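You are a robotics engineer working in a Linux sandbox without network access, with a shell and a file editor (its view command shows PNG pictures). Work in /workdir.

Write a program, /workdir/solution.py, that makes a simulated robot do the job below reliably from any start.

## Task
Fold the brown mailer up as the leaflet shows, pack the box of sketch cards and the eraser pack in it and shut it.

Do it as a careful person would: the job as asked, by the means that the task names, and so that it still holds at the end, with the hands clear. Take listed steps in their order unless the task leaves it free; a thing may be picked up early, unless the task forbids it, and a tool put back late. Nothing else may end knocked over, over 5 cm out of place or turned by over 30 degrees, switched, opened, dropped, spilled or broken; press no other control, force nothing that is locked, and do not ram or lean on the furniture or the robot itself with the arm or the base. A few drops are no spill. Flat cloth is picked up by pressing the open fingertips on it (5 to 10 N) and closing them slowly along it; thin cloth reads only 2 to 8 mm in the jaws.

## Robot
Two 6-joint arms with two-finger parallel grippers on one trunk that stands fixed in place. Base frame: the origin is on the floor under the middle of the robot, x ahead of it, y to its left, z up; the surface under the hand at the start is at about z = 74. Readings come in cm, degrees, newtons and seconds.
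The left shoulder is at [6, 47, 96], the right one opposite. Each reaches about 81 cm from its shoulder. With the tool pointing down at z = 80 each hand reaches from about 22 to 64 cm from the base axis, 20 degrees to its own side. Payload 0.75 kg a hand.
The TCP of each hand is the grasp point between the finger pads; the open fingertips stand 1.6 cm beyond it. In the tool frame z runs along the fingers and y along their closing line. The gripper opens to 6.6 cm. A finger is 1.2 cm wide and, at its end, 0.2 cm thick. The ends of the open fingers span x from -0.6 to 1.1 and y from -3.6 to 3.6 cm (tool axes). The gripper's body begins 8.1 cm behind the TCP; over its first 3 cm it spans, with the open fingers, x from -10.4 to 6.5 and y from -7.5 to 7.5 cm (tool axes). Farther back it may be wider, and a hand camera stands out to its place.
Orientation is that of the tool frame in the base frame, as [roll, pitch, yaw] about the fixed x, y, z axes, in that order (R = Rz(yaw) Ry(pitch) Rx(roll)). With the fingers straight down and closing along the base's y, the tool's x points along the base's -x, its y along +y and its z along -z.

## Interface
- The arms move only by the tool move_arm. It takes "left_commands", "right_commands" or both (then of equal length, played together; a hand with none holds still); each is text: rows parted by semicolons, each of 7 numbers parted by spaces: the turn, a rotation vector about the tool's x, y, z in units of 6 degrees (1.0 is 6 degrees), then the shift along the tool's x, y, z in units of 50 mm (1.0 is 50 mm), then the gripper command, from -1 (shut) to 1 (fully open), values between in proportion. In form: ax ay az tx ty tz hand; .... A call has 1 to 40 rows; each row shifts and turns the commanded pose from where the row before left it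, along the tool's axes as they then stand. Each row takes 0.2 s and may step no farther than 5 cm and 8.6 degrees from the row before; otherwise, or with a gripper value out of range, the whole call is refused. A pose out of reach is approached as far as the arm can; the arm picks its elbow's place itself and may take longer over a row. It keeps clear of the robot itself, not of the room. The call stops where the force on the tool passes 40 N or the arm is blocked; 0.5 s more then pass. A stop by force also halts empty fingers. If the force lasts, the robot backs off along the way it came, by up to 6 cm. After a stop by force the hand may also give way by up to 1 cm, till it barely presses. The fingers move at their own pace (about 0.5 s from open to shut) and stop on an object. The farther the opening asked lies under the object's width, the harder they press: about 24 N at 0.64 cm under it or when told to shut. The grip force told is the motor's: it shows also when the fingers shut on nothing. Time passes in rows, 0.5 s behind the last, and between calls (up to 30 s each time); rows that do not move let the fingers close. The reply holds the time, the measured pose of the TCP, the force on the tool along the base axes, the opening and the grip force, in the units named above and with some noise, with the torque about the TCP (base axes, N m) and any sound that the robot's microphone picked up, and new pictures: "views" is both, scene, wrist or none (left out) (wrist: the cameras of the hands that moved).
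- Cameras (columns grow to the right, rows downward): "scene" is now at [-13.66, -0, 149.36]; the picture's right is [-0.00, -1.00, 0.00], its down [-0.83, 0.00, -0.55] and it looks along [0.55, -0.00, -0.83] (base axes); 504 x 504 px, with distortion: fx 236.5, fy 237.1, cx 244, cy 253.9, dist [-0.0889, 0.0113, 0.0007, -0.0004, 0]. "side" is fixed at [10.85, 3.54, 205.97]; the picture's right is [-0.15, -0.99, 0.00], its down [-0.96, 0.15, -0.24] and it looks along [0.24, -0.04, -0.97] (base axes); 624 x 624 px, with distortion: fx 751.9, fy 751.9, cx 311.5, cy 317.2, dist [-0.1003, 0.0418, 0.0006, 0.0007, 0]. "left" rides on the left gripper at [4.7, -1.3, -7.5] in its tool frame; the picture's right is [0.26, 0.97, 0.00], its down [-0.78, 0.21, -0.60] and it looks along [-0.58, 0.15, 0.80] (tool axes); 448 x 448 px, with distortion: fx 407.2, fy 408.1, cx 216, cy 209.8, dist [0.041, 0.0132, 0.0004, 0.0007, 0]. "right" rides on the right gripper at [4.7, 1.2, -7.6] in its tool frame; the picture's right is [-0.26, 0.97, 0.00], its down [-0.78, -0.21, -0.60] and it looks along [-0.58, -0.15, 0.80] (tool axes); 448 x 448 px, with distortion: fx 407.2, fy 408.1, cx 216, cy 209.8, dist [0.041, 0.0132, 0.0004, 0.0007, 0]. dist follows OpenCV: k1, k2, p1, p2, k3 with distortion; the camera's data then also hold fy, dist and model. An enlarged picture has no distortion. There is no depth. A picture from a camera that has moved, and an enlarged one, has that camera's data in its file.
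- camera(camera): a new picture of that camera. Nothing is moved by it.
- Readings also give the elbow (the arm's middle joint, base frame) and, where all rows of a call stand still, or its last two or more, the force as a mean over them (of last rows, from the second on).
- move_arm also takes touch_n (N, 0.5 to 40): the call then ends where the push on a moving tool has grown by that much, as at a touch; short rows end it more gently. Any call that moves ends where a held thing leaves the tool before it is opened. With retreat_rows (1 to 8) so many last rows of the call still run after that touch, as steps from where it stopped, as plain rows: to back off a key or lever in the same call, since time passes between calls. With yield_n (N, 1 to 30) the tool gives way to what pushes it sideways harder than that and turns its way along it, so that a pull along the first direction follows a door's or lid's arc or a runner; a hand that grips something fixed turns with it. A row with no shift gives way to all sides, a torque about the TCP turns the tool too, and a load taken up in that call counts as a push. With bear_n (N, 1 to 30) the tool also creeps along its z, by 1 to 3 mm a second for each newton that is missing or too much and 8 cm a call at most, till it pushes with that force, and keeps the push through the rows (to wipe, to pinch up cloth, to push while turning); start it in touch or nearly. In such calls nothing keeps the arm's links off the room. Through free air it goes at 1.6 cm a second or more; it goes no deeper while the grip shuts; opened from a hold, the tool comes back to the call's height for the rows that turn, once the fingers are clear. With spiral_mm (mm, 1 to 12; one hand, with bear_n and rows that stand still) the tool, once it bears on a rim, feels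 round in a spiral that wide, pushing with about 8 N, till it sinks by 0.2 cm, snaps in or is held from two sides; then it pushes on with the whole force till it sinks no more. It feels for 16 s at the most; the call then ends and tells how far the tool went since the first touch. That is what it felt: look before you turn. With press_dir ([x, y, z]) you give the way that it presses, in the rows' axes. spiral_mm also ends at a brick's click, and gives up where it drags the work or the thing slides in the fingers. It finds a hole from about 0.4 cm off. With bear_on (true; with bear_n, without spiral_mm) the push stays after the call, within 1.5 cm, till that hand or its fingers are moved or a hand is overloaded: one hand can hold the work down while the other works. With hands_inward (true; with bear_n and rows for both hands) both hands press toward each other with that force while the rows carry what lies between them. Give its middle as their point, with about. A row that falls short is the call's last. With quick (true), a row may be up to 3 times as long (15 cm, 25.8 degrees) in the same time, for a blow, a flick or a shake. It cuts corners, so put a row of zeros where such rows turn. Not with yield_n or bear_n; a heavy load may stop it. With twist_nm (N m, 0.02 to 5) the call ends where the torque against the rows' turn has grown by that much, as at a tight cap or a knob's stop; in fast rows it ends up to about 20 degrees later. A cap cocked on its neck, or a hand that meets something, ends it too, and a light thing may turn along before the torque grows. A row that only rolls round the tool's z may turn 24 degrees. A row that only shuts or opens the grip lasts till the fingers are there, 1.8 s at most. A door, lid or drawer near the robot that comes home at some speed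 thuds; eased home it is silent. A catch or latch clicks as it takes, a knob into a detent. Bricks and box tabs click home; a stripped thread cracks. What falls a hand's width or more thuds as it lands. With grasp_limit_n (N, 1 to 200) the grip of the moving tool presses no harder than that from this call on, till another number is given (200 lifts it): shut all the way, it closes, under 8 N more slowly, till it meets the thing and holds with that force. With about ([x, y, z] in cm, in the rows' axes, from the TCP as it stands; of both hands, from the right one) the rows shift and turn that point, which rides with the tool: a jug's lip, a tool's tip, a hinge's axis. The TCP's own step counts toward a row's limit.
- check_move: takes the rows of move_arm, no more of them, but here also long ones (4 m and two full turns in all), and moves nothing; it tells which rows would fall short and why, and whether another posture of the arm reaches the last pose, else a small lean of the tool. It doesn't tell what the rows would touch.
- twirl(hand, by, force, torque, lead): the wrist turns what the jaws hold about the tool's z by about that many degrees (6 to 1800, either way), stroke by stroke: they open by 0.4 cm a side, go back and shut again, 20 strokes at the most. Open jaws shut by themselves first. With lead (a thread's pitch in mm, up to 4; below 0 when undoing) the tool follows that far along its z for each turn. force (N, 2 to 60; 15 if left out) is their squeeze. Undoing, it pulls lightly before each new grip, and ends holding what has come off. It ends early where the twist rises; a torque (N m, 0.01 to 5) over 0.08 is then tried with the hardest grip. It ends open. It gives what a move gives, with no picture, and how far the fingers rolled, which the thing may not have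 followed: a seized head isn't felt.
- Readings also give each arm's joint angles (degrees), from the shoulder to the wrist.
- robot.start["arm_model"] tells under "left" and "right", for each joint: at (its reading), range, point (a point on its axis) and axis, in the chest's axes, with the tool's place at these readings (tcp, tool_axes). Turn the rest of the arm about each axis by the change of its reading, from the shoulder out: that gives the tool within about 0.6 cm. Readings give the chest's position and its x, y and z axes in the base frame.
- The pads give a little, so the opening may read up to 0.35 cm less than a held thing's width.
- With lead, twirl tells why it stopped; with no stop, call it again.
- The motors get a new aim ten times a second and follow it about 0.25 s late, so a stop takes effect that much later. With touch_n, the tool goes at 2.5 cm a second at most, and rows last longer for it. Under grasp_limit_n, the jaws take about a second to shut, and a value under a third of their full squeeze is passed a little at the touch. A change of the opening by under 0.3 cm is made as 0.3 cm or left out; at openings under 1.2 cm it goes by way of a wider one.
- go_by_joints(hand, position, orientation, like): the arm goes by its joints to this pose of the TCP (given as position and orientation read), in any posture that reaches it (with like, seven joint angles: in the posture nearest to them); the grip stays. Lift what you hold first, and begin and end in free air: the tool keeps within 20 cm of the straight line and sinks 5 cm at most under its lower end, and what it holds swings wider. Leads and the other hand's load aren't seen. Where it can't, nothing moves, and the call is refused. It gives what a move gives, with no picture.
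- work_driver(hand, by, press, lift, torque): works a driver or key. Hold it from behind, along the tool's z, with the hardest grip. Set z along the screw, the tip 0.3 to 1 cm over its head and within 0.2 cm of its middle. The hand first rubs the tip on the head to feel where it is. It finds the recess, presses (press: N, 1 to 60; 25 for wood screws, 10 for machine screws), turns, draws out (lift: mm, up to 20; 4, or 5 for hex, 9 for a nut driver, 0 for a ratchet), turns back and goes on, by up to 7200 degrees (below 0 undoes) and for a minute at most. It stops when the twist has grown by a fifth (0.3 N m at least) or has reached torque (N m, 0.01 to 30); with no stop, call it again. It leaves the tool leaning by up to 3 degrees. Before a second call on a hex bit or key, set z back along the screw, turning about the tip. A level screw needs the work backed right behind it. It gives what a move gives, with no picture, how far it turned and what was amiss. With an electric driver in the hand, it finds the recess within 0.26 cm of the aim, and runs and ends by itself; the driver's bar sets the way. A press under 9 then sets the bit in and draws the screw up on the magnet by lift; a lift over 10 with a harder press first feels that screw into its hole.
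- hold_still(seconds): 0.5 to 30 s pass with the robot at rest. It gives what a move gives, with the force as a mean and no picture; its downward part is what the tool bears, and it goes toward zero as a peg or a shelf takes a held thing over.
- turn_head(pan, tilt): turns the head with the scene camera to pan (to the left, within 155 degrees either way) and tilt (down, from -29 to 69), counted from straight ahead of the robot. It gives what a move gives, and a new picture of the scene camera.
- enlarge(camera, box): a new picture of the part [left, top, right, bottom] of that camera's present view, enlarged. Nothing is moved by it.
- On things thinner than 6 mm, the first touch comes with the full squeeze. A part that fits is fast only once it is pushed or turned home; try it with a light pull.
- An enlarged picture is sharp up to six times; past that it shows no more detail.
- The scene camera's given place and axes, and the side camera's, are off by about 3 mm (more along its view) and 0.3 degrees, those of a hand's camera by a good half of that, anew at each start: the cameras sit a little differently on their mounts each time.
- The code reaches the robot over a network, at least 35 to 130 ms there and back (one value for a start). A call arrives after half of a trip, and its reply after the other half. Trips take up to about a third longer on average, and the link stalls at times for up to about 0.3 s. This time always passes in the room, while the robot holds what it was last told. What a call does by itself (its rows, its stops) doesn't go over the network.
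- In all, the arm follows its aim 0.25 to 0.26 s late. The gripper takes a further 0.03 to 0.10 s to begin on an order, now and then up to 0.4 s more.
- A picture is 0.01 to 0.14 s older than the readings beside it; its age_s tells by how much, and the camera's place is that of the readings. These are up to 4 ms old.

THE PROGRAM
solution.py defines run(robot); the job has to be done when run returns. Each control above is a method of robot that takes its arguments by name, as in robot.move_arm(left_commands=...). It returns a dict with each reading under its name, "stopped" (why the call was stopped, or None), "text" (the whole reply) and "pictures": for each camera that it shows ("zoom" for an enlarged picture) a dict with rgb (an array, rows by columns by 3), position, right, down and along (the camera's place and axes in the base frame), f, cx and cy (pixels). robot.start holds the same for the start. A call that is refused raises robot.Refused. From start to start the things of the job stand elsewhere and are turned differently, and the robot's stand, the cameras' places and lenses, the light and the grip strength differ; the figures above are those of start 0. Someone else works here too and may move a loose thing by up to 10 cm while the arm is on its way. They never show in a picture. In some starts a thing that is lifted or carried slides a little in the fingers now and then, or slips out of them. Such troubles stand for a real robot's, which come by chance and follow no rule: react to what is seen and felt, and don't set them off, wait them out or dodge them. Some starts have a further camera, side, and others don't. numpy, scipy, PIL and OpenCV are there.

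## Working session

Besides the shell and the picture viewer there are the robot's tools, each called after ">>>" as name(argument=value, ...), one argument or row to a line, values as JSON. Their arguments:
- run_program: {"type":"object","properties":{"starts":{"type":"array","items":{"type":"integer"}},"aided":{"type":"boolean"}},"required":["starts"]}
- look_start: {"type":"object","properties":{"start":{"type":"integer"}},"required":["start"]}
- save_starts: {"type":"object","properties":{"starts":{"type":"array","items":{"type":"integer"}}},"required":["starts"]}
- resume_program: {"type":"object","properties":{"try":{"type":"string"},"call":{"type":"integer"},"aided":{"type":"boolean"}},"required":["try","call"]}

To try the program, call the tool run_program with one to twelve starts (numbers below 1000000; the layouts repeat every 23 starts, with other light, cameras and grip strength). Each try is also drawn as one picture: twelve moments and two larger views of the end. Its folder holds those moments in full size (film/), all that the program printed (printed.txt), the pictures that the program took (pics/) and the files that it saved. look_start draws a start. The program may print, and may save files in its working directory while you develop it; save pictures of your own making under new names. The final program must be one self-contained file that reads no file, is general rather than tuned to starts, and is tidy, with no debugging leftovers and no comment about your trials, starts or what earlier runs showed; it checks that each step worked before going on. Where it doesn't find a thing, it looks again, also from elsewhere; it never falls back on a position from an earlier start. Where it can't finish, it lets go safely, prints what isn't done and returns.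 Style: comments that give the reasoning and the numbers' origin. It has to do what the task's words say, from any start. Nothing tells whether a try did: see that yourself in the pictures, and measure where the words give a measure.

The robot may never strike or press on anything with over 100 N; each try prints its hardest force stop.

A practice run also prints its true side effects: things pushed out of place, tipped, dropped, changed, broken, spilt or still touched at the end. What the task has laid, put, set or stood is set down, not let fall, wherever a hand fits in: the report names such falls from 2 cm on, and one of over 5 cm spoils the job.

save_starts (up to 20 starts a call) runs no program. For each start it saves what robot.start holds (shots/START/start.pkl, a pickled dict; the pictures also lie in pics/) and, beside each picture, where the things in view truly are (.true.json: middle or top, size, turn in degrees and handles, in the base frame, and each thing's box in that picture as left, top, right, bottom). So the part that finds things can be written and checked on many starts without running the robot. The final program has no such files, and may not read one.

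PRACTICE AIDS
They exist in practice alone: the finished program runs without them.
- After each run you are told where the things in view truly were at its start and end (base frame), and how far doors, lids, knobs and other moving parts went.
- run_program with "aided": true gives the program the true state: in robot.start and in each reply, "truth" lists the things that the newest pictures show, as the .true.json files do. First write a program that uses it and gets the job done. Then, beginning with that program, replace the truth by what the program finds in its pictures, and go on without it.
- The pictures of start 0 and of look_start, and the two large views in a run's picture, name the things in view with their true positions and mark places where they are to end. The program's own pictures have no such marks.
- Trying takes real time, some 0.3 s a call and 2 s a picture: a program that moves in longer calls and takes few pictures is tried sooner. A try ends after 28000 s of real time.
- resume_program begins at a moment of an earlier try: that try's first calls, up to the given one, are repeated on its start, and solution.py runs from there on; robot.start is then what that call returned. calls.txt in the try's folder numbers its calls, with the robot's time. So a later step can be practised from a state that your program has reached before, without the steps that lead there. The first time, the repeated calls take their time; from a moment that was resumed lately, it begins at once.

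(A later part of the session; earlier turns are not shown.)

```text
truly, parts that move: brown mailer right back ear turns from 90 (shut) to 0 (open) degrees: 0 at the start, 0 to 0 on the way, 0 at the end; brown mailer right wall top turns from 90 (shut) to 0 (open) degrees: 0 at the start, 0 to 0 on the way, 0 at the end; brown mailer right inner wall turns from 90 (shut) to 0 (open) degrees: 0 at the start, 0 to 0 on the way, 0 at the end; brown mailer right outer wall turns from 90 (shut) to 0 (open) degrees: -0 at the start, -0 to -0 on the way, -0 at the end; brown mailer right lid wing turns from 90 (shut) to 0 (open) degrees: 0 at the start, 0 to 0 on the way, 0 at the end; brown mailer right front ear turns from 90 (shut) to 0 (open) degrees: -0 at the start, -0 to -0 on the way, -0 at the end; brown mailer left inner wall turns from 90 (shut) to 0 (open) degrees: 0 at the start, 0 to 0 on the way, 0 at the end; brown mailer left front ear turns from 90 (shut) to 0 (open) degrees: -0 at the start, -0 to -0 on the way, -0 at the end
Looking again, as the box of sketch cards is not where it was seen.
Looking again, as the box of sketch cards is out of reach.
Looking again, as the box of sketch cards is out of reach.
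Looking again, as the box of sketch cards is out of reach.
Looking again, as the box of sketch cards is out of reach.
Looking again, as the box of sketch cards is out of reach.
Looking again, as the box of sketch cards is out of reach.
Stopped, as a step did not work in 7 tries. Not done: setting the box of sketch cards aside; setting the eraser pack aside; standing the back wall up; standing the front wall up; folding the left ears in; folding the right ears in; rolling the left wall in; rolling the right wall in; packing the box of sketch cards; packing the eraser pack; shutting the lid.

start 183: the program ran to its end; ended at 955 s after 341 calls; force stops 0; side effects: none; picture: runs/099_start183/film.png
truly, at the start (base frame, cm): brown mailer middle [30.6, -11.6, 74.1], turned -103.0 degrees; box of sketch cards middle [44.0, -41.8, 74.9], turned 135.0 degrees; brown mailer inside top [31.0, -11.6, 74.3], turned -103.0 degrees; eraser pack middle [41.5, 12.8, 74.9], turned -111.0 degrees; brown mailer left front ear middle [24.9, 1.6, 74.1], turned to -0.0 degrees (shut 90.0, open 0.0); brown mailer left outer wall middle [33.2, 0.2, 74.1], turned to -0.0 degrees (shut 90.0, open 0.0); brown mailer left wall top middle [33.9, 3.1, 74.1], turned to 0.0 degrees (shut 90.0, open 0.0); brown mailer left inner wall middle [34.5, 5.9, 74.1], turned to 0.0 degrees (shut 90.0, open 0.0); brown mailer front wall middle [22.3, -9.7, 74.1], turned to 0.0 degrees (shut 90.0, open 0.0); brown mailer left back ear middle [41.3, -2.1, 74.1], turned to 0.0 degrees (shut 90.0, open 0.0); brown mailer back wall middle [38.9, -13.4, 74.1], turned to -0.0 degrees (shut 90.0, open 0.0); brown mailer right back ear middle [36.3, -24.7, 74.1], turned to 0.0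 degrees (shut 90.0, open 0.0); brown mailer right lid wing middle [45.1, -25.2, 74.1], turned to 0.0 degrees (shut 90.0, open 0.0); brown mailer right front ear middle [19.8, -21.0, 74.1], turned to -0.0 degrees (shut 90.0, open 0.0); brown mailer left lid wing middle [49.5, -5.4, 74.1], turned to 0.0 degrees (shut 90.0, open 0.0); brown mailer right outer wall middle [28.0, -23.3, 74.1], turned to -0.0 degrees (shut 90.0, open 0.0)
truly, at the end (base frame, cm): brown mailer middle [48.0, -0.6, 74.1], turned -90.0 degrees; box of sketch cards middle [48.5, -3.1, 75.2], turned 180.0 degrees; brown mailer inside top [48.4, -0.6, 74.3], turned -90.0 degrees; eraser pack middle [47.7, 3.1, 75.2], turned -179.0 degrees; stump cup middle [34.0, 36.0, 77.0], turned -80.0 degrees; board clip middle [45.8, 29.5, 77.9], turned -90.0 degrees; drawing board middle [53.0, 33.5, 82.2], turned -90.0 degrees; board clip middle [45.8, 37.5, 77.9], turned -90.0 degrees; board holder middle [49.0, 33.5, 76.0], turned -90.0 degrees; brown mailer right wall top middle [48.1, -9.6, 79.5], turned to 87.8 degrees (shut 90.0, open 0.0); brown mailer right front ear middle [44.7, -9.6, 76.7], turned to 89.5 degrees (shut 90.0, open 0.0); brown mailer left wall top middle [48.0, 8.4, 79.5], turned to 87.5 degrees (shut 90.0, open 0.0); brown mailer right outer wall middle [48.1, -10.0, 76.8], turned to 89.5 degrees (shut 90.0, open 0.0); brown mailer right lid wing middle [48.1, -8.9, 77.3], turned to 88.8 degrees (shut 90.0, open 0.0); brown mailer left front ear middle [44.6, 8.4, 76.7], turned to 89.5 degrees (shut 90.0, open 0.0); brown mailer right inner wall middle [48.1, -9.3, 76.9], turned to 91.4 degrees (shut 90.0, open 0.0)
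truly, parts that move: brown mailer left front ear turns from 90 (shut) to 0 (open) degrees: -0 at the start, -46.3 to 172 on the way, 89.5 at the end; brown mailer left outer wall turns from 90 (shut) to 0 (open) degrees: -0 at the start, -0 to 90.5 on the way, 90.3 at the end; brown mailer left wall top turns from 90 (shut) to 0 (open) degrees: 0 at the start, 0 to 98.9 on the way, 87.5 at the end; brown mailer left inner wall turns from 90 (shut) to 0 (open) degrees: 0 at the start, 0 to 115.7 on the way, 92.4 at the end; brown mailer front wall turns from 90 (shut) to 0 (open) degrees: 0 at the start, 0 to 153.9 on the way, 89.3 at the end; brown mailer left back ear turns from 90 (shut) to 0 (open) degrees: 0 at the start, -47.7 to 172 on the way, 89.8 at the end; brown mailer back wall turns from 90 (shut) to 0 (open) degrees: -0 at the start, -0 to 153.9 on the way, 90.9 at the end; brown mailer right back ear turns from 90 (shut) to 0 (open) degrees: 0 at the start, -47.7 to 172 on the way, 89.5 at the end
Looking again, as the box of sketch cards is not where it was seen.
The mailer is folded, packed and shut.

start 162: the program ran to its end; ended at 1005 s after 352 calls; force stops 0; side effects: none; picture: runs/099_start162/film.png
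truly, at the start (base frame, cm): brown mailer middle [39.2, -14.4, 74.1], turned -89.0 degrees; box of sketch cards middle [54.5, -30.6, 74.9], turned 164.0 degrees; brown mailer inside top [39.6, -14.4, 74.3], turned -89.0 degrees; eraser pack middle [55.5, 4.5, 74.9], turned -156.0 degrees; brown mailer left inner wall middle [38.8, 3.5, 74.1], turned to 0.0 degrees (shut 90.0, open 0.0); brown mailer left wall top middle [38.9, 0.6, 74.1], turned to 0.0 degrees (shut 90.0, open 0.0); brown mailer left outer wall middle [38.9, -2.4, 74.1], turned to -0.0 degrees (shut 90.0, open 0.0); brown mailer left front ear middle [30.5, -3.1, 74.1], turned to -0.0 degrees (shut 90.0, open 0.0); brown mailer left back ear middle [47.4, -2.6, 74.1], turned to 0.0 degrees (shut 90.0, open 0.0); brown mailer right outer wall middle [39.5, -26.4, 74.1], turned to -0.0 degrees (shut 90.0, open 0.0); brown mailer right wall top middle [39.6, -29.4, 74.1], turned to 0.0 degrees (shut 90.0, open 0.0); brown mailer right inner wall middle [39.7, -32.3, 74.1], turned to 0.0 degrees (shut 90.0, open 0.0); brown mailer front wall middle [30.7, -14.6, 74.1], turned to 0.0 degrees (shut 90.0, open 0.0); brown mailer right back ear middle [48.0, -25.8, 74.1], turned to 0.0 degrees (shut 90.0, open 0.0); brown mailer right front ear middle [31.1, -26.2, 74.1], turned to -0.0 degrees (shut 90.0, open 0.0); board clip middle [45.8, 29.5, 77.9], turned -90.0 degrees
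truly, at the end (base frame, cm): brown mailer middle [47.9, -2.2, 74.1], turned -90.0 degrees; box of sketch cards middle [48.7, -4.8, 75.2], turned 180.0 degrees; brown mailer inside top [48.3, -2.2, 74.3], turned -90.0 degrees; eraser pack middle [47.6, 1.6, 75.2], turned 180.0 degrees; stump cup middle [34.0, 36.0, 77.0], turned -80.0 degrees; board clip middle [45.8, 29.5, 77.9], turned -90.0 degrees; drawing board middle [53.0, 33.5, 82.2], turned -90.0 degrees; board clip middle [45.8, 37.5, 77.9], turned -90.0 degrees; brown mailer right wall top middle [47.9, -11.2, 79.5], turned to 87.8 degrees (shut 90.0, open 0.0); board holder middle [49.0, 33.5, 76.0], turned -90.0 degrees; brown mailer right front ear middle [44.5, -11.2, 76.7], turned to 89.5 degrees (shut 90.0, open 0.0); brown mailer left wall top middle [47.9, 6.8, 79.5], turned to 87.5 degrees (shut 90.0, open 0.0); brown mailer right outer wall middle [47.9, -11.5, 76.8], turned to 89.5 degrees (shut 90.0, open 0.0); brown mailer right lid wing middle [47.9, -10.4, 77.3], turned to 88.8 degrees (shut 90.0, open 0.0); brown mailer right inner wall middle [47.9, -10.8, 76.9], turned to 91.4 degrees (shut 90.0, open 0.0); brown mailer left front ear middle [44.6, 6.8, 76.7], turned to 89.5 degrees (shut 90.0, open 0.0)
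truly, parts that move: brown mailer left inner wall turns from 90 (shut) to 0 (open) degrees: 0 at the start, 0 to 113 on the way, 92 at the end; brown mailer left wall top turns from 90 (shut) to 0 (open) degrees: 0 at the start, 0 to 98.9 on the way, 87.5 at the end; brown mailer left outer wall turns from 90 (shut) to 0 (open) degrees: -0 at the start, -0 to 90.6 on the way, 89.5 at the end; brown mailer left front ear turns from 90 (shut) to 0 (open) degrees: -0 at the start, -46.5 to 172 on the way, 89.5 at the end; brown mailer left back ear turns from 90 (shut) to 0 (open) degrees: 0 at the start, -45.6 to 172 on the way, 89.5 at the end; brown mailer right outer wall turns from 90 (shut) to 0 (open) degrees: -0 at the start, -0 to 90.5 on the way, 89.5 at the end; brown mailer right wall top turns from 90 (shut) to 0 (open) degrees: 0 at the start, 0 to 99 on the way, 87.8 at the end; brown mailer right inner wall turns from 90 (shut) to 0 (open) degrees: 0 at the start, 0 to 111.1 on the way, 91.4 at the end
The mailer is folded, packed and shut.

start 165: the program ran to its end; ended at 1042 s after 370 calls; force stops 0; side effects: none; picture: runs/099_start165/film.png
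truly, at the start (base frame, cm): brown mailer middle [35.9, -5.5, 74.1], turned -121.0 degrees; box of sketch cards middle [50.4, -34.3, 74.9], turned 160.0 degrees; brown mailer inside top [36.2, -5.7, 74.3], turned -121.0 degrees; eraser pack middle [63.7, 12.1, 74.9], turned 114.0 degrees; brown mailer left front ear middle [34.5, 8.8, 74.1], turned to -0.0 degrees (shut 90.0, open 0.0); brown mailer left outer wall middle [42.0, 4.8, 74.1], turned to -0.0 degrees (shut 90.0, open 0.0); brown mailer left wall top middle [43.5, 7.4, 74.1], turned to 0.0 degrees (shut 90.0, open 0.0); brown mailer front wall middle [28.6, -1.2, 74.1], turned to 0.0 degrees (shut 90.0, open 0.0); brown mailer left inner wall middle [45.0, 9.9, 74.1], turned to 0.0 degrees (shut 90.0, open 0.0); brown mailer left back ear middle [49.0, 0.2, 74.1], turned to 0.0 degrees (shut 90.0, open 0.0); brown mailer back wall middle [43.3, -9.9, 74.1], turned to -0.0 degrees (shut 90.0, open 0.0); brown mailer right back ear middle [37.2, -19.8, 74.1], turned to 0.0 degrees (shut 90.0, open 0.0); brown mailer right inner wall middle [26.8, -20.9, 74.1], turned to 0.0 degrees (shut 90.0, open 0.0); brown mailer right wall top middle [28.3, -18.4, 74.1], turned to 0.0 degrees (shut 90.0, open 0.0); brown mailer right outer wall middle [29.8, -15.8, 74.1], turned to -0.0 degrees (shut 90.0, open 0.0); brown mailer right lid wing middle [45.4, -22.9, 74.1], turned to 0.0 degrees (shut 90.0, open 0.0)
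truly, at the end (base frame, cm): brown mailer middle [48.2, -1.5, 74.1], turned -90.0 degrees; box of sketch cards middle [49.0, -4.0, 75.2], turned -179.0 degrees; brown mailer inside top [48.6, -1.5, 74.3], turned -90.0 degrees; eraser pack middle [48.0, 2.2, 75.2], turned -1.0 degrees; stump cup middle [39.0, 36.0, 77.0], turned -80.0 degrees; board clip middle [50.8, 29.5, 77.9], turned -90.0 degrees; board clip middle [50.8, 37.5, 77.9], turned -90.0 degrees; drawing board middle [58.0, 33.5, 82.2], turned -90.0 degrees; brown mailer right wall top middle [48.2, -10.6, 79.5], turned to 87.8 degrees (shut 90.0, open 0.0); brown mailer right front ear middle [44.8, -10.5, 76.7], turned to 89.5 degrees (shut 90.0, open 0.0); brown mailer left wall top middle [48.2, 7.5, 79.5], turned to 87.7 degrees (shut 90.0, open 0.0); brown mailer right outer wall middle [48.2, -10.9, 76.8], turned to 89.5 degrees (shut 90.0, open 0.0); brown mailer left front ear middle [44.9, 7.5, 76.7], turned to 89.5 degrees (shut 90.0, open 0.0); brown mailer right lid wing middle [48.2, -9.8, 77.3], turned to 88.8 degrees (shut 90.0, open 0.0); brown mailer right inner wall middle [48.2, -10.2, 76.9], turned to 91.4 degrees (shut 90.0, open 0.0); board holder middle [54.0, 33.5, 76.0], turned -90.0 degrees
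truly, parts that move: brown mailer left front ear turns from 90 (shut) to 0 (open) degrees: -0 at the start, -46.1 to 172 on the way, 89.5 at the end; brown mailer left outer wall turns from 90 (shut) to 0 (open) degrees: -0 at the start, -0 to 90.5 on the way, 89.5 at the end; brown mailer left wall top turns from 90 (shut) to 0 (open) degrees: 0 at the start, 0 to 99 on the way, 87.7 at the end; brown mailer front wall turns from 90 (shut) to 0 (open) degrees: 0 at the start, 0 to 153.5 on the way, 89.4 at the end; brown mailer left inner wall turns from 90 (shut) to 0 (open) degrees: 0 at the start, 0 to 110.5 on the way, 91.7 at the end; brown mailer left back ear turns from 90 (shut) to 0 (open) degrees: 0 at the start, -46.6 to 172 on the way, 89.5 at the end; brown mailer back wall turns from 90 (shut) to 0 (open) degrees: -0 at the start, -0 to 153.4 on the way, 90.8 at the end; brown mailer right back ear turns from 90 (shut) to 0 (open) degrees: 0 at the start, -47.8 to 172 on the way, 89.5 at the end
Looking again, as the box of sketch cards is not where it was seen.
The mailer is folded, packed and shut.

start 161: the program ran to its end; ended at 892 s after 321 calls; force stops 0; side effects: none; picture: runs/099_start161/film.png
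truly, at the start (base frame, cm): brown mailer middle [31.8, -3.1, 74.1], turned -107.0 degrees; box of sketch cards middle [51.7, -25.3, 74.9], turned 31.0 degrees; brown mailer inside top [32.2, -3.2, 74.3], turned -107.0 degrees; eraser pack middle [53.6, 14.7, 74.9], turned -160.0 degrees; brown mailer left wall top middle [36.1, 11.2, 74.1], turned to 0.0 degrees (shut 90.0, open 0.0); brown mailer left inner wall middle [37.0, 14.0, 74.1], turned to 0.0 degrees (shut 90.0, open 0.0); brown mailer left outer wall middle [35.3, 8.4, 74.1], turned to -0.0 degrees (shut 90.0, open 0.0); brown mailer left front ear middle [27.1, 10.4, 74.1], turned to -0.0 degrees (shut 90.0, open 0.0); brown mailer right lid wing middle [45.3, -17.8, 74.1], turned to 0.0 degrees (shut 90.0, open 0.0); brown mailer left back ear middle [43.2, 5.5, 74.1], turned to 0.0 degrees (shut 90.0, open 0.0); brown mailer right back ear middle [36.5, -16.7, 74.1], turned to 0.0 degrees (shut 90.0, open 0.0); brown mailer front wall middle [23.6, -0.7, 74.1], turned to 0.0 degrees (shut 90.0, open 0.0); brown mailer back wall middle [40.0, -5.6, 74.1], turned to -0.0 degrees (shut 90.0, open 0.0); brown mailer right inner wall middle [26.6, -20.3, 74.1], turned to 0.0 degrees (shut 90.0, open 0.0); board clip middle [45.8, 34.5, 77.9], turned -90.0 degrees; brown mailer tuck flap middle [55.7, -10.3, 74.1], turned to -0.0 degrees (shut 90.0, open 0.0)
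truly, at the end (base frame, cm): brown mailer middle [48.0, -1.0, 74.1], turned -90.0 degrees; box of sketch cards middle [48.8, -3.7, 75.2], turned 0.0 degrees; brown mailer inside top [48.4, -1.0, 74.3], turned -90.0 degrees; eraser pack middle [47.6, 2.7, 75.2], turned -1.0 degrees; board clip middle [45.8, 34.5, 77.9], turned -90.0 degrees; stump cup middle [34.0, 41.0, 77.0], turned -80.0 degrees; drawing board middle [53.0, 38.5, 82.2], turned -90.0 degrees; board clip middle [45.8, 42.5, 77.9], turned -90.0 degrees; brown mailer right wall top middle [48.0, -10.1, 79.5], turned to 87.5 degrees (shut 90.0, open 0.0); brown mailer right front ear middle [44.7, -10.1, 76.7], turned to 89.5 degrees (shut 90.0, open 0.0); board holder middle [49.0, 38.5, 76.0], turned -90.0 degrees; brown mailer left wall top middle [47.9, 8.0, 79.5], turned to 87.7 degrees (shut 90.0, open 0.0); brown mailer right outer wall middle [48.0, -10.4, 76.8], turned to 89.5 degrees (shut 90.0, open 0.0); brown mailer left front ear middle [44.6, 8.0, 76.7], turned to 89.5 degrees (shut 90.0, open 0.0); brown mailer right lid wing middle [48.0, -9.3, 77.3], turned to 88.8 degrees (shut 90.0, open 0.0); brown mailer right inner wall middle [48.0, -9.7, 76.9], turned to 91.7 degrees (shut 90.0, open 0.0)
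truly, parts that move: brown mailer left wall top turns from 90 (shut) to 0 (open) degrees: 0 at the start, 0 to 99.1 on the way, 87.7 at the end; brown mailer left inner wall turns from 90 (shut) to 0 (open) degrees: 0 at the start, 0 to 110.9 on the way, 91.9 at the end; brown mailer left outer wall turns from 90 (shut) to 0 (open) degrees: -0 at the start, -0 to 90.5 on the way, 89.5 at the end; brown mailer left front ear turns from 90 (shut) to 0 (open) degrees: -0 at the start, -46 to 172 on the way, 89.5 at the end; brown mailer right lid wing turns from 90 (shut) to 0 (open) degrees: 0 at the start, 0 to 88.8 on the way, 88.8 at the end; brown mailer left back ear turns from 90 (shut) to 0 (open) degrees: 0 at the start, -46.7 to 172 on the way, 89.5 at the end; brown mailer right back ear turns from 90 (shut) to 0 (open) degrees: 0 at the start, -47.9 to 172 on the way, 89.5 at the end; brown mailer front wall turns from 90 (shut) to 0 (open) degrees: 0 at the start, 0 to 153.5 on the way, 89.3 at the end
The mailer is folded, packed and shut.

start 163: the program ran to its end; ended at 940 s after 336 calls; force stops 0; side effects: none; picture: runs/099_start163/film.png
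truly, at the start (base frame, cm): brown mailer middle [36.1, 1.2, 74.1], turned -97.0 degrees; box of sketch cards middle [46.7, -21.0, 74.9], turned 114.0 degrees; brown mailer inside top [36.5, 1.1, 74.3], turned -97.0 degrees; eraser pack middle [49.8, 29.0, 74.9], turned 160.0 degrees; brown mailer right outer wall middle [34.7, -10.7, 74.1], turned to -0.0 degrees (shut 90.0, open 0.0); brown mailer right wall top middle [34.3, -13.7, 74.1], turned to 0.0 degrees (shut 90.0, open 0.0); brown mailer right inner wall middle [34.0, -16.6, 74.1], turned to 0.0 degrees (shut 90.0, open 0.0); brown mailer right front ear middle [26.3, -9.3, 74.1], turned to -0.0 degrees (shut 90.0, open 0.0); brown mailer right back ear middle [43.1, -11.3, 74.1], turned to 0.0 degrees (shut 90.0, open 0.0); brown mailer left inner wall middle [38.2, 19.0, 74.1], turned to 0.0 degrees (shut 90.0, open 0.0); brown mailer left wall top middle [37.9, 16.1, 74.1], turned to 0.0 degrees (shut 90.0, open 0.0); brown mailer left outer wall middle [37.5, 13.1, 74.1], turned to -0.0 degrees (shut 90.0, open 0.0); brown mailer left front ear middle [29.1, 13.7, 74.1], turned to -0.0 degrees (shut 90.0, open 0.0); brown mailer front wall middle [27.6, 2.2, 74.1], turned to 0.0 degrees (shut 90.0, open 0.0); brown mailer back wall middle [44.6, 0.2, 74.1], turned to -0.0 degrees (shut 90.0, open 0.0); brown mailer left back ear middle [45.8, 11.7, 74.1], turned to 0.0 degrees (shut 90.0, open 0.0)
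truly, at the end (base frame, cm): brown mailer middle [48.7, -1.5, 74.1], turned -88.0 degrees; box of sketch cards middle [49.7, -4.4, 75.2], turned -178.0 degrees; brown mailer inside top [49.1, -1.5, 74.3], turned -88.0 degrees; eraser pack middle [48.2, 1.9, 75.2], turned 2.0 degrees; board clip middle [45.8, 44.5, 77.9], turned -90.0 degrees; brown mailer right wall top middle [49.0, -10.6, 79.5], turned to 87.7 degrees (shut 90.0, open 0.0); brown mailer right front ear middle [45.7, -10.7, 76.7], turned to 89.5 degrees (shut 90.0, open 0.0); brown mailer left wall top middle [48.4, 7.5, 79.5], turned to 87.9 degrees (shut 90.0, open 0.0); stump cup middle [34.0, 51.0, 77.0], turned -80.0 degrees; drawing board middle [53.0, 48.5, 82.2], turned -90.0 degrees; brown mailer right outer wall middle [49.0, -10.9, 76.8], turned to 89.5 degrees (shut 90.0, open 0.0); brown mailer right lid wing middle [49.0, -9.8, 77.3], turned to 88.8 degrees (shut 90.0, open 0.0); brown mailer right inner wall middle [49.0, -10.2, 76.9], turned to 91.5 degrees (shut 90.0, open 0.0); brown mailer left front ear middle [45.0, 7.4, 76.7], turned to 89.5 degrees (shut 90.0, open 0.0); brown mailer left outer wall middle [48.3, 7.8, 76.8], turned to 89.5 degrees (shut 90.0, open 0.0); brown mailer left lid wing middle [48.4, 6.7, 77.3], turned to 88.3 degrees (shut 90.0, open 0.0)
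truly, parts that move: brown mailer right outer wall turns from 90 (shut) to 0 (open) degrees: -0 at the start, -0 to 90.5 on the way, 89.5 at the end; brown mailer right wall top turns from 90 (shut) to 0 (open) degrees: 0 at the start, 0 to 99 on the way, 87.7 at the end; brown mailer right inner wall turns from 90 (shut) to 0 (open) degrees: 0 at the start, 0 to 112.1 on the way, 91.5 at the end; brown mailer right front ear turns from 90 (shut) to 0 (open) degrees: -0 at the start, -45.9 to 172 on the way, 89.5 at the end; brown mailer right back ear turns from 90 (shut) to 0 (open) degrees: 0 at the start, -48.1 to 172 on the way, 89.5 at the end; brown mailer left inner wall turns from 90 (shut) to 0 (open) degrees: 0 at the start, 0 to 112.6 on the way, 91.7 at the end; brown mailer left wall top turns from 90 (shut) to 0 (open) degrees: 0 at the start, 0 to 98.8 on the way, 87.9 at the end; brown mailer left outer wall turns from 90 (shut) to 0 (open) degrees: -0 at the start, -0 to 90.5 on the way, 89.5 at the end
Looking again, as the left hand did not get where it was meant to.
The mailer is folded, packed and shut.

start 164: the program ran to its end; ended at 913 s after 320 calls; force stops 0; side effects: none; picture: runs/099_start164/film.png
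truly, at the start (base frame, cm): brown mailer middle [33.2, -1.1, 74.1], turned -122.0 degrees; box of sketch cards middle [35.2, -29.3, 74.9], turned -79.0 degrees; brown mailer inside top [33.5, -1.3, 74.3], turned -122.0 degrees; eraser pack middle [54.3, 23.3, 74.9], turned -133.0 degrees; brown mailer right back ear middle [34.3, -15.4, 74.1], turned to 0.0 degrees (shut 90.0, open 0.0); brown mailer right outer wall middle [26.9, -11.3, 74.1], turned to -0.0 degrees (shut 90.0, open 0.0); brown mailer right wall top middle [25.3, -13.9, 74.1], turned to 0.0 degrees (shut 90.0, open 0.0); brown mailer right inner wall middle [23.8, -16.4, 74.1], turned to 0.0 degrees (shut 90.0, open 0.0); brown mailer right lid wing middle [42.4, -18.7, 74.1], turned to 0.0 degrees (shut 90.0, open 0.0); brown mailer back wall middle [40.5, -5.6, 74.1], turned to -0.0 degrees (shut 90.0, open 0.0); brown mailer left front ear middle [32.1, 13.2, 74.1], turned to -0.0 degrees (shut 90.0, open 0.0); brown mailer right front ear middle [20.0, -6.5, 74.1], turned to -0.0 degrees (shut 90.0, open 0.0); brown mailer left outer wall middle [39.5, 9.1, 74.1], turned to -0.0 degrees (shut 90.0, open 0.0); brown mailer left wall top middle [41.1, 11.6, 74.1], turned to 0.0 degrees (shut 90.0, open 0.0); brown mailer lid middle [47.6, -10.0, 74.1], turned to -0.0 degrees (shut 90.0, open 0.0); brown mailer left inner wall middle [42.6, 14.1, 74.1], turned to 0.0 degrees (shut 90.0, open 0.0)
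truly, at the end (base frame, cm): brown mailer middle [48.6, -1.7, 74.1], turned -89.0 degrees; box of sketch cards middle [49.4, -4.6, 75.2], turned 1.0 degrees; eraser pack middle [48.2, 1.9, 75.2], turned -180.0 degrees; board clip middle [45.8, 39.5, 77.9], turned -90.0 degrees; stump cup middle [34.0, 46.0, 77.0], turned -80.0 degrees; drawing board middle [53.0, 43.5, 82.2], turned -90.0 degrees; brown mailer right wall top middle [48.7, -10.8, 79.5], turned to 87.7 degrees (shut 90.0, open 0.0); brown mailer right front ear middle [45.4, -10.8, 76.7], turned to 89.5 degrees (shut 90.0, open 0.0); board clip middle [45.8, 47.5, 77.9], turned -90.0 degrees; brown mailer left wall top middle [48.5, 7.3, 79.5], turned to 87.9 degrees (shut 90.0, open 0.0); brown mailer right outer wall middle [48.7, -11.1, 76.8], turned to 89.5 degrees (shut 90.0, open 0.0); brown mailer right lid wing middle [48.7, -10.0, 77.3], turned to 88.8 degrees (shut 90.0, open 0.0); brown mailer right inner wall middle [48.7, -10.4, 76.9], turned to 91.5 degrees (shut 90.0, open 0.0); brown mailer left front ear middle [45.2, 7.2, 76.7], turned to 89.5 degrees (shut 90.0, open 0.0); board holder middle [49.0, 43.5, 76.0], turned -90.0 degrees; brown mailer left outer wall middle [48.5, 7.6, 76.8], turned to 89.5 degrees (shut 90.0, open 0.0)
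truly, parts that move: brown mailer right back ear turns from 90 (shut) to 0 (open) degrees: 0 at the start, -48.5 to 172 on the way, 89.5 at the end; brown mailer right outer wall turns from 90 (shut) to 0 (open) degrees: -0 at the start, -0 to 90.6 on the way, 89.5 at the end; brown mailer right wall top turns from 90 (shut) to 0 (open) degrees: 0 at the start, 0 to 98.9 on the way, 87.7 at the end; brown mailer right inner wall turns from 90 (shut) to 0 (open) degrees: 0 at the start, 0 to 110.9 on the way, 91.5 at the end; brown mailer right lid wing turns from 90 (shut) to 0 (open) degrees: 0 at the start, 0 to 88.8 on the way, 88.8 at the end; brown mailer back wall turns from 90 (shut) to 0 (open) degrees: -0 at the start, -0 to 153.7 on the way, 90.8 at the end; brown mailer left front ear turns from 90 (shut) to 0 (open) degrees: -0 at the start, -45.6 to 172 on the way, 89.5 at the end; brown mailer right front ear turns from 90 (shut) to 0 (open) degrees: -0 at the start, -45.8 to 172 on the way, 89.5 at the end
The mailer is folded, packed and shut.

start 166: the program ran to its end; ended at 145 s after 104 calls; force stops 0; side effects: none; picture: runs/099_start166/film.png
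truly, at the start (base frame, cm): brown mailer middle [37.5, 9.1, 74.1], turned -109.0 degrees; box of sketch cards middle [52.5, -27.2, 74.9], turned 132.0 degrees; brown mailer inside top [37.9, 8.9, 74.3], turned -109.0 degrees; eraser pack middle [61.3, 29.7, 74.9], turned 168.0 degrees; pencil ledge middle [26.5, 73.0, 75.1], turned -90.0 degrees; brown mailer right inner wall middle [31.6, -7.9, 74.1], turned to 0.0 degrees (shut 90.0, open 0.0); brown mailer right wall top middle [32.6, -5.1, 74.1], turned to 0.0 degrees (shut 90.0, open 0.0); easel base middle [40.5, 75.0, 75.0], turned -90.0 degrees; brown mailer right outer wall middle [33.6, -2.3, 74.1], turned to -0.0 degrees (shut 90.0, open 0.0); brown mailer right front ear middle [25.7, 0.9, 74.1], turned to -0.0 degrees (shut 90.0, open 0.0); brown mailer right back ear middle [41.7, -4.6, 74.1], turned to 0.0 degrees (shut 90.0, open 0.0); brown mailer front wall middle [29.4, 11.9, 74.1], turned to 0.0 degrees (shut 90.0, open 0.0); stump cup middle [34.0, 51.0, 77.0], turned -80.0 degrees; easel side middle [47.5, 95.5, 82.1], turned -90.0 degrees; cross rail middle [32.5, 99.5, 76.2], turned -90.0 degrees; brown mailer back wall middle [45.6, 6.3, 74.1], turned to -0.0 degrees (shut 90.0, open 0.0)
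truly, at the end (base frame, cm): brown mailer middle [37.5, 9.1, 74.1], turned -109.0 degrees; box of sketch cards middle [50.1, -38.2, 74.9], turned 156.0 degrees; brown mailer inside top [37.9, 8.9, 74.3], turned -109.0 degrees; eraser pack middle [63.9, 37.1, 74.9], turned 165.0 degrees; brown mailer left front ear middle [33.3, 22.8, 74.1], turned to -0.0 degrees (shut 90.0, open 0.0); brown mailer left wall top middle [42.4, 23.2, 74.1], turned to 0.0 degrees (shut 90.0, open 0.0); brown mailer left inner wall middle [43.4, 26.0, 74.1], turned to 0.0 degrees (shut 90.0, open 0.0); brown mailer left outer wall middle [41.4, 20.4, 74.1], turned to -0.0 degrees (shut 90.0, open 0.0); board clip middle [45.8, 44.5, 77.9], turned -90.0 degrees; brown mailer front wall middle [29.4, 11.9, 74.1], turned to 0.0 degrees (shut 90.0, open 0.0); brown mailer right inner wall middle [31.6, -7.9, 74.1], turned to 0.0 degrees (shut 90.0, open 0.0); brown mailer left back ear middle [49.2, 17.3, 74.1], turned to 0.0 degrees (shut 90.0, open 0.0); stump cup middle [34.0, 51.0, 77.0], turned -80.0 degrees; drawing board middle [53.0, 48.5, 82.2], turned -90.0 degrees; brown mailer right wall top middle [32.6, -5.1, 74.1], turned to 0.0 degrees (shut 90.0, open 0.0); board clip middle [45.8, 52.5, 77.9], turned -90.0 degrees
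truly, parts that move: brown mailer right inner wall turns from 90 (shut) to 0 (open) degrees: 0 at the start, 0 to 0 on the way, 0 at the end; brown mailer right wall top turns from 90 (shut) to 0 (open) degrees: 0 at the start, 0 to 0 on the way, 0 at the end; brown mailer right outer wall turns from 90 (shut) to 0 (open) degrees: -0 at the start, -0 to -0 on the way, -0 at the end; brown mailer right front ear turns from 90 (shut) to 0 (open) degrees: -0 at the start, -0 to -0 on the way, -0 at the end; brown mailer right back ear turns from 90 (shut) to 0 (open) degrees: 0 at the start, 0 to 0 on the way, 0 at the end; brown mailer front wall turns from 90 (shut) to 0 (open) degrees: 0 at the start, 0 to 0 on the way, 0 at the end; brown mailer back wall turns from 90 (shut) to 0 (open) degrees: -0 at the start, -0 to -0 on the way, -0 at the end; brown mailer left front ear turns from 90 (shut) to 0 (open) degrees: -0 at the start, -0 to -0 on the way, -0 at the end
Looking again, as the eraser pack is not where it was seen.
Looking again, as the eraser pack is out of reach.
Looking again, as the eraser pack is out of reach.
Looking again, as the eraser pack is out of reach.
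Looking again, as the eraser pack is out of reach.
Looking again, as the eraser pack is out of reach.
Looking again, as the eraser pack is out of reach.
Stopped, as a step did not work in 7 tries. Not done: setting the eraser pack aside; standing the back wall up; standing the front wall up; folding the left ears in; folding the right ears in; rolling the left wall in; rolling the right wall in; packing the box of sketch cards; packing the eraser pack; shutting the lid.

start 167: the program ran to its end; ended at 904 s after 320 calls; force stops 0; side effects: none; picture: runs/099_start167/film.png
truly, at the start (base frame, cm): brown mailer middle [33.8, -2.0, 74.1], turned -107.0 degrees; box of sketch cards middle [48.8, -25.0, 74.9], turned -50.0 degrees; brown mailer inside top [34.2, -2.1, 74.3], turned -107.0 degrees; eraser pack middle [29.8, 25.6, 74.9], turned 105.0 degrees; brown mailer left front ear middle [29.1, 11.5, 74.1], turned to -0.0 degrees (shut 90.0, open 0.0); brown mailer left outer wall middle [37.3, 9.5, 74.1], turned to -0.0 degrees (shut 90.0, open 0.0); brown mailer left wall top middle [38.1, 12.4, 74.1], turned to 0.0 degrees (shut 90.0, open 0.0); brown mailer left inner wall middle [39.0, 15.2, 74.1], turned to 0.0 degrees (shut 90.0, open 0.0); brown mailer right wall top middle [29.5, -16.3, 74.1], turned to 0.0 degrees (shut 90.0, open 0.0); brown mailer right inner wall middle [28.7, -19.2, 74.1], turned to 0.0 degrees (shut 90.0, open 0.0); brown mailer right outer wall middle [30.4, -13.5, 74.1], turned to -0.0 degrees (shut 90.0, open 0.0); brown mailer left back ear middle [45.2, 6.7, 74.1], turned to 0.0 degrees (shut 90.0, open 0.0); brown mailer front wall middle [25.7, 0.5, 74.1], turned to 0.0 degrees (shut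 90.0, open 0.0); brown mailer right back ear middle [38.6, -15.5, 74.1], turned to 0.0 degrees (shut 90.0, open 0.0); brown mailer right front ear middle [22.4, -10.7, 74.1], turned to -0.0 degrees (shut 90.0, open 0.0); brown mailer back wall middle [42.0, -4.4, 74.1], turned to -0.0 degrees (shut 90.0, open 0.0)
truly, at the end (base frame, cm): brown mailer middle [47.3, -1.1, 74.1], turned -90.0 degrees; box of sketch cards middle [48.0, -4.0, 75.2], turned 1.0 degrees; brown mailer inside top [47.7, -1.1, 74.3], turned -90.0 degrees; eraser pack middle [47.2, 2.5, 75.2], turned -1.0 degrees; board clip middle [45.8, 39.5, 77.9], turned -90.0 degrees; stump cup middle [34.0, 46.0, 77.0], turned -80.0 degrees; brown mailer right wall top middle [47.3, -10.1, 79.5], turned to 79.7 degrees (shut 90.0, open 0.0); drawing board middle [53.0, 43.5, 82.2], turned -90.0 degrees; brown mailer right front ear middle [44.0, -10.1, 76.7], turned to 89.5 degrees (shut 90.0, open 0.0); board clip middle [45.8, 47.5, 77.9], turned -90.0 degrees; brown mailer left wall top middle [47.3, 7.9, 79.5], turned to 82.0 degrees (shut 90.0, open 0.0); brown mailer right outer wall middle [47.3, -10.5, 76.8], turned to 89.6 degrees (shut 90.0, open 0.0); brown mailer right lid wing middle [47.3, -9.4, 77.3], turned to 88.8 degrees (shut 90.0, open 0.0); brown mailer right inner wall middle [47.3, -9.8, 77.0], turned to 99.4 degrees (shut 90.0, open 0.0); brown mailer left front ear middle [44.0, 7.9, 76.7], turned to 89.5 degrees (shut 90.0, open 0.0); board holder middle [49.0, 43.5, 76.0], turned -90.0 degrees
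truly, parts that move: brown mailer left front ear turns from 90 (shut) to 0 (open) degrees: -0 at the start, -45.8 to 172 on the way, 89.5 at the end; brown mailer left outer wall turns from 90 (shut) to 0 (open) degrees: -0 at the start, -0 to 90.6 on the way, 89.6 at the end; brown mailer left wall top turns from 90 (shut) to 0 (open) degrees: 0 at the start, 0 to 99 on the way, 82 at the end; brown mailer left inner wall turns from 90 (shut) to 0 (open) degrees: 0 at the start, 0 to 109.2 on the way, 98.4 at the end; brown mailer right wall top turns from 90 (shut) to 0 (open) degrees: 0 at the start, 0 to 99.3 on the way, 79.7 at the end; brown mailer right inner wall turns from 90 (shut) to 0 (open) degrees: 0 at the start, 0 to 110.1 on the way, 99.4 at the end; brown mailer right outer wall turns from 90 (shut) to 0 (open) degrees: -0 at the start, -0.3 to 90.6 on the way, 89.6 at the end; brown mailer left back ear turns from 90 (shut) to 0 (open) degrees: 0 at the start, -46.7 to 172 on the way, 89.5 at the end
The mailer is folded, packed and shut.

start 168: the program ran to its end; ended at 900 s after 322 calls; force stops 0; side effects: none; picture: runs/099_start168/film.png
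truly, at the start (base frame, cm): brown mailer middle [32.3, 4.0, 74.1], turned -87.0 degrees; box of sketch cards middle [35.5, -26.8, 74.9], turned 113.0 degrees; brown mailer inside top [32.7, 4.1, 74.3], turned -87.0 degrees; eraser pack middle [50.0, 33.9, 74.9], turned 5.0 degrees; brown mailer right inner wall middle [33.3, -13.9, 74.1], turned to 0.0 degrees (shut 90.0, open 0.0); brown mailer right wall top middle [33.2, -10.9, 74.1], turned to 0.0 degrees (shut 90.0, open 0.0); brown mailer right outer wall middle [33.0, -7.9, 74.1], turned to -0.0 degrees (shut 90.0, open 0.0); brown mailer left outer wall middle [31.6, 16.0, 74.1], turned to -0.0 degrees (shut 90.0, open 0.0); brown mailer right front ear middle [24.6, -8.0, 74.1], turned to -0.0 degrees (shut 90.0, open 0.0); brown mailer left wall top middle [31.5, 19.0, 74.1], turned to 0.0 degrees (shut 90.0, open 0.0); brown mailer right back ear middle [41.4, -7.1, 74.1], turned to 0.0 degrees (shut 90.0, open 0.0); brown mailer left inner wall middle [31.3, 21.9, 74.1], turned to 0.0 degrees (shut 90.0, open 0.0); brown mailer left back ear middle [40.1, 16.1, 74.1], turned to 0.0 degrees (shut 90.0, open 0.0); brown mailer left front ear middle [23.2, 15.1, 74.1], turned to -0.0 degrees (shut 90.0, open 0.0); brown mailer back wall middle [40.9, 4.5, 74.1], turned to -0.0 degrees (shut 90.0, open 0.0); brown mailer front wall middle [23.8, 3.6, 74.1], turned to 0.0 degrees (shut 90.0, open 0.0)
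truly, at the end (base frame, cm): brown mailer middle [48.8, -1.5, 74.1], turned -89.0 degrees; box of sketch cards middle [49.8, -4.3, 75.2], turned -178.0 degrees; brown mailer inside top [49.2, -1.5, 74.3], turned -89.0 degrees; eraser pack middle [48.7, 2.1, 75.2], turned 0.0 degrees; board clip middle [40.8, 44.5, 77.9], turned -90.0 degrees; drawing board middle [48.0, 48.5, 82.2], turned -90.0 degrees; brown mailer right wall top middle [48.9, -10.6, 79.5], turned to 87.4 degrees (shut 90.0, open 0.0); brown mailer right front ear middle [45.6, -10.6, 76.7], turned to 89.5 degrees (shut 90.0, open 0.0); brown mailer left wall top middle [48.6, 7.5, 79.5], turned to 87.6 degrees (shut 90.0, open 0.0); stump cup middle [29.0, 51.0, 77.0], turned -80.0 degrees; brown mailer left front ear middle [45.3, 7.4, 76.7], turned to 89.5 degrees (shut 90.0, open 0.0); brown mailer right outer wall middle [48.9, -10.9, 76.8], turned to 89.5 degrees (shut 90.0, open 0.0); board clip middle [40.8, 52.5, 77.9], turned -90.0 degrees; brown mailer right lid wing middle [48.9, -9.8, 77.3], turned to 88.8 degrees (shut 90.0, open 0.0); brown mailer right inner wall middle [48.9, -10.2, 76.9], turned to 91.8 degrees (shut 90.0, open 0.0); brown mailer left outer wall middle [48.6, 7.8, 76.8], turned to 89.5 degrees (shut 90.0, open 0.0)
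truly, parts that move: brown mailer right inner wall turns from 90 (shut) to 0 (open) degrees: 0 at the start, 0 to 111.5 on the way, 91.8 at the end; brown mailer right wall top turns from 90 (shut) to 0 (open) degrees: 0 at the start, 0 to 99.3 on the way, 87.4 at the end; brown mailer right outer wall turns from 90 (shut) to 0 (open) degrees: -0 at the start, -0.2 to 90.6 on the way, 89.5 at the end; brown mailer left outer wall turns from 90 (shut) to 0 (open) degrees: -0 at the start, -0 to 90.6 on the way, 89.5 at the end; brown mailer right front ear turns from 90 (shut) to 0 (open) degrees: -0 at the start, -45.8 to 172 on the way, 89.5 at the end; brown mailer left wall top turns from 90 (shut) to 0 (open) degrees: 0 at the start, 0 to 98.8 on the way, 87.6 at the end; brown mailer right back ear turns from 90 (shut) to 0 (open) degrees: 0 at the start, -48 to 172 on the way, 89.5 at the end; brown mailer left inner wall turns from 90 (shut) to 0 (open) degrees: 0 at the start, 0 to 111.6 on the way, 91.9 at the end
The mailer is folded, packed and shut.
```

```bash
cd /workdir; md5sum solution.py /tmp/final_v2.py; ls runs | tail -13; cat runs/099_start182/calls.txt | sed -n 25,60p | cut -c1-120
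```

```text
28dee9f4954de0e9cdef31d37c989a98  solution.py
28dee9f4954de0e9cdef31d37c989a98  /tmp/final_v2.py
098_start45
099_start161
099_start162
099_start163
099_start164
099_start165
099_start166
099_start167
099_start168
099_start179
099_start181
099_start182
099_start183
25 47.5 s enlarge
26 58.4 s move_arm
27 58.5 s enlarge
28 59.0 s camera
29 60.4 s move_arm
30 62.0 s move_arm
31 64.1 s move_arm
32 66.9 s move_arm
33 71.7 s move_arm
34 71.8 s enlarge
35 72.7 s enlarge
36 73.6 s move_arm
37 75.1 s move_arm
38 75.2 s enlarge
39 75.4 s enlarge
40 77.5 s move_arm
41 82.4 s move_arm
42 82.5 s enlarge
43 83.3 s enlarge
44 84.2 s move_arm
45 85.7 s move_arm
46 85.8 s enlarge
47 86.0 s enlarge
48 88.0 s move_arm
49 92.8 s move_arm
50 92.9 s enlarge
51 93.7 s enlarge
52 94.6 s move_arm
53 96.1 s move_arm
54 96.2 s enlarge
55 96.4 s enlarge
56 98.4 s move_arm
57 103.3 s move_arm
58 103.5 s enlarge
59 104.2 s enlarge
60 105.1 s move_arm
```

View /workdir/runs/099_start182/film.png

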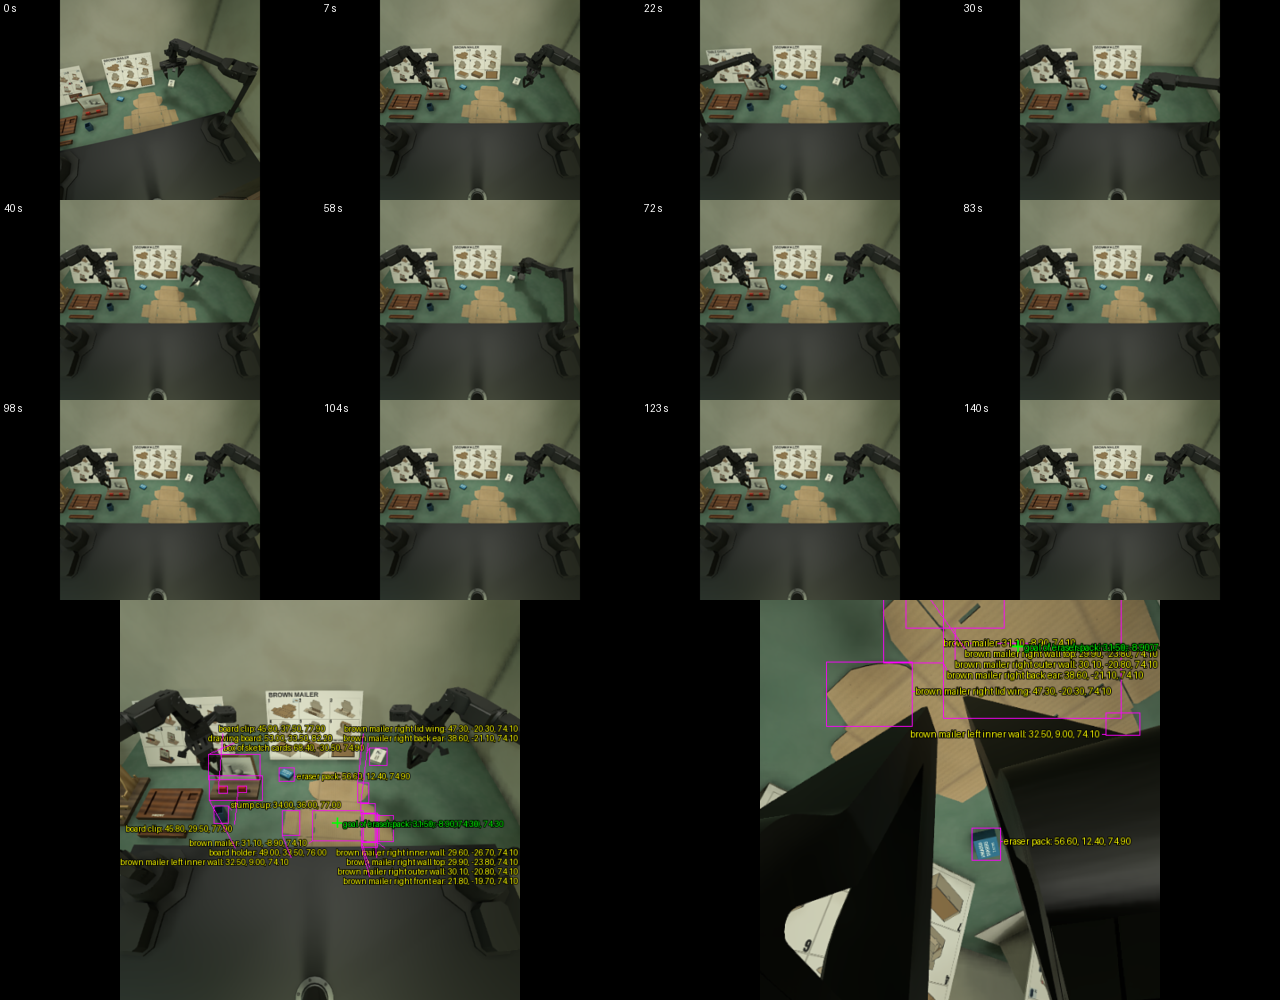

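View /workdir/runs/099_start166/film.png

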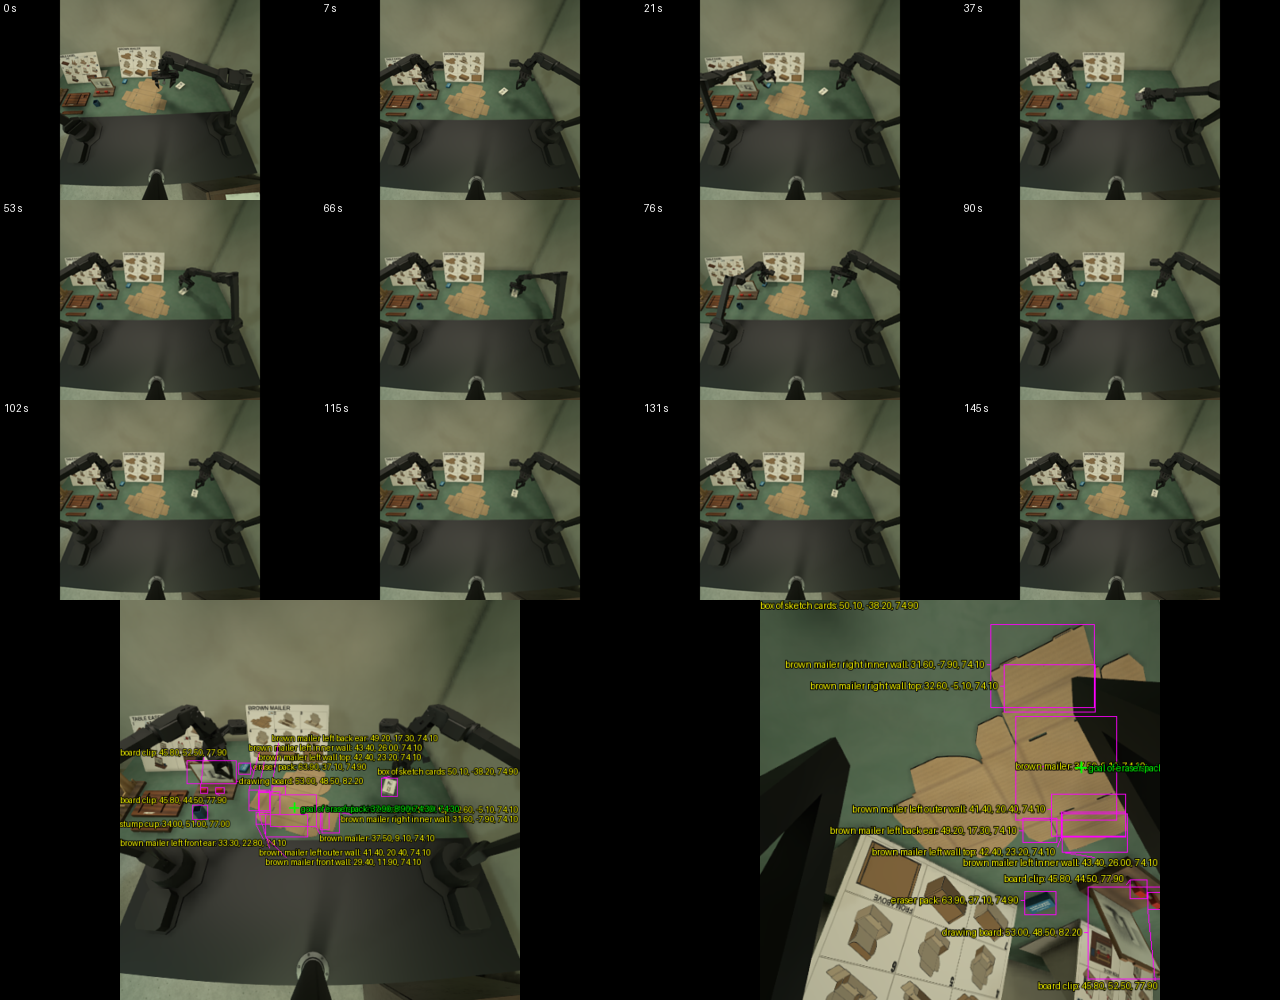

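```bash
cd /workdir; ls runs/099_start166/pics | head -60 | tr '\n' ' '; echo; ls shots | tr '\n' ' '; echo; ls dev; cat /tmp/J.py | head -40; grep -h "^== \|M (" /dev/null; for f in runs/09[28]_start*/log.txt; do head -3 $f | grep -o "easel.*" | sed "s|^|$f |"; done
```

```text
000_left.json 000_left.png 000_right.json 000_right.png 000_scene.json 000_scene.png 000_side.json 000_side.png 006_scene.json 006_scene.png 007_zoom.json 007_zoom.png 008_zoom.json 008_zoom.png 009_left.json 009_left.png 010_left.json 010_left.png 012_left.json 012_left.png 013_left.json 013_left.png 014_left.json 014_left.png 016_left.json 016_left.png 018_right.json 018_right.png 020_right.json 020_right.png 021_right.json 021_right.png 022_right.json 022_right.png 024_right.json 024_right.png 025_right.json 025_right.png 028_zoom.json 028_zoom.png 029_zoom.json 029_zoom.png 030_zoom.json 030_zoom.png 031_zoom.json 031_zoom.png 034_zoom.json 034_zoom.png 035_right.json 035_right.png 045_zoom.json 045_zoom.png 046_zoom.json 046_zoom.png 047_zoom.json 047_zoom.png 048_zoom.json 048_zoom.png 049_zoom.json 049_zoom.png 
0 1 10 11 2 3 4 5 6 7 8 9 
an1.py
an2.py
an3.py
an4.py
an5.py
brief.sh
cal.pkl
data.py
dry.py
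dry_all.py
easel.py
exp_lid.py
exp_pack.py
exp_shut.py
fake.py
final.sh
flatfit.py
harness.py
layouts.py
lib0.py
lib1.py
lid.sh
log.sh
mk.sh
model.py
mont.py
plan.py
rect.py
show.py
sub.py
vt.py
class J(Logged,Job):
    def follow(self):
        b=self.M; super().follow(); LOG('FOLLOW',P3(b),P3(self.M),'err',P3(inv(aided_M(self))@self.M) if self.D is not None else '')
```

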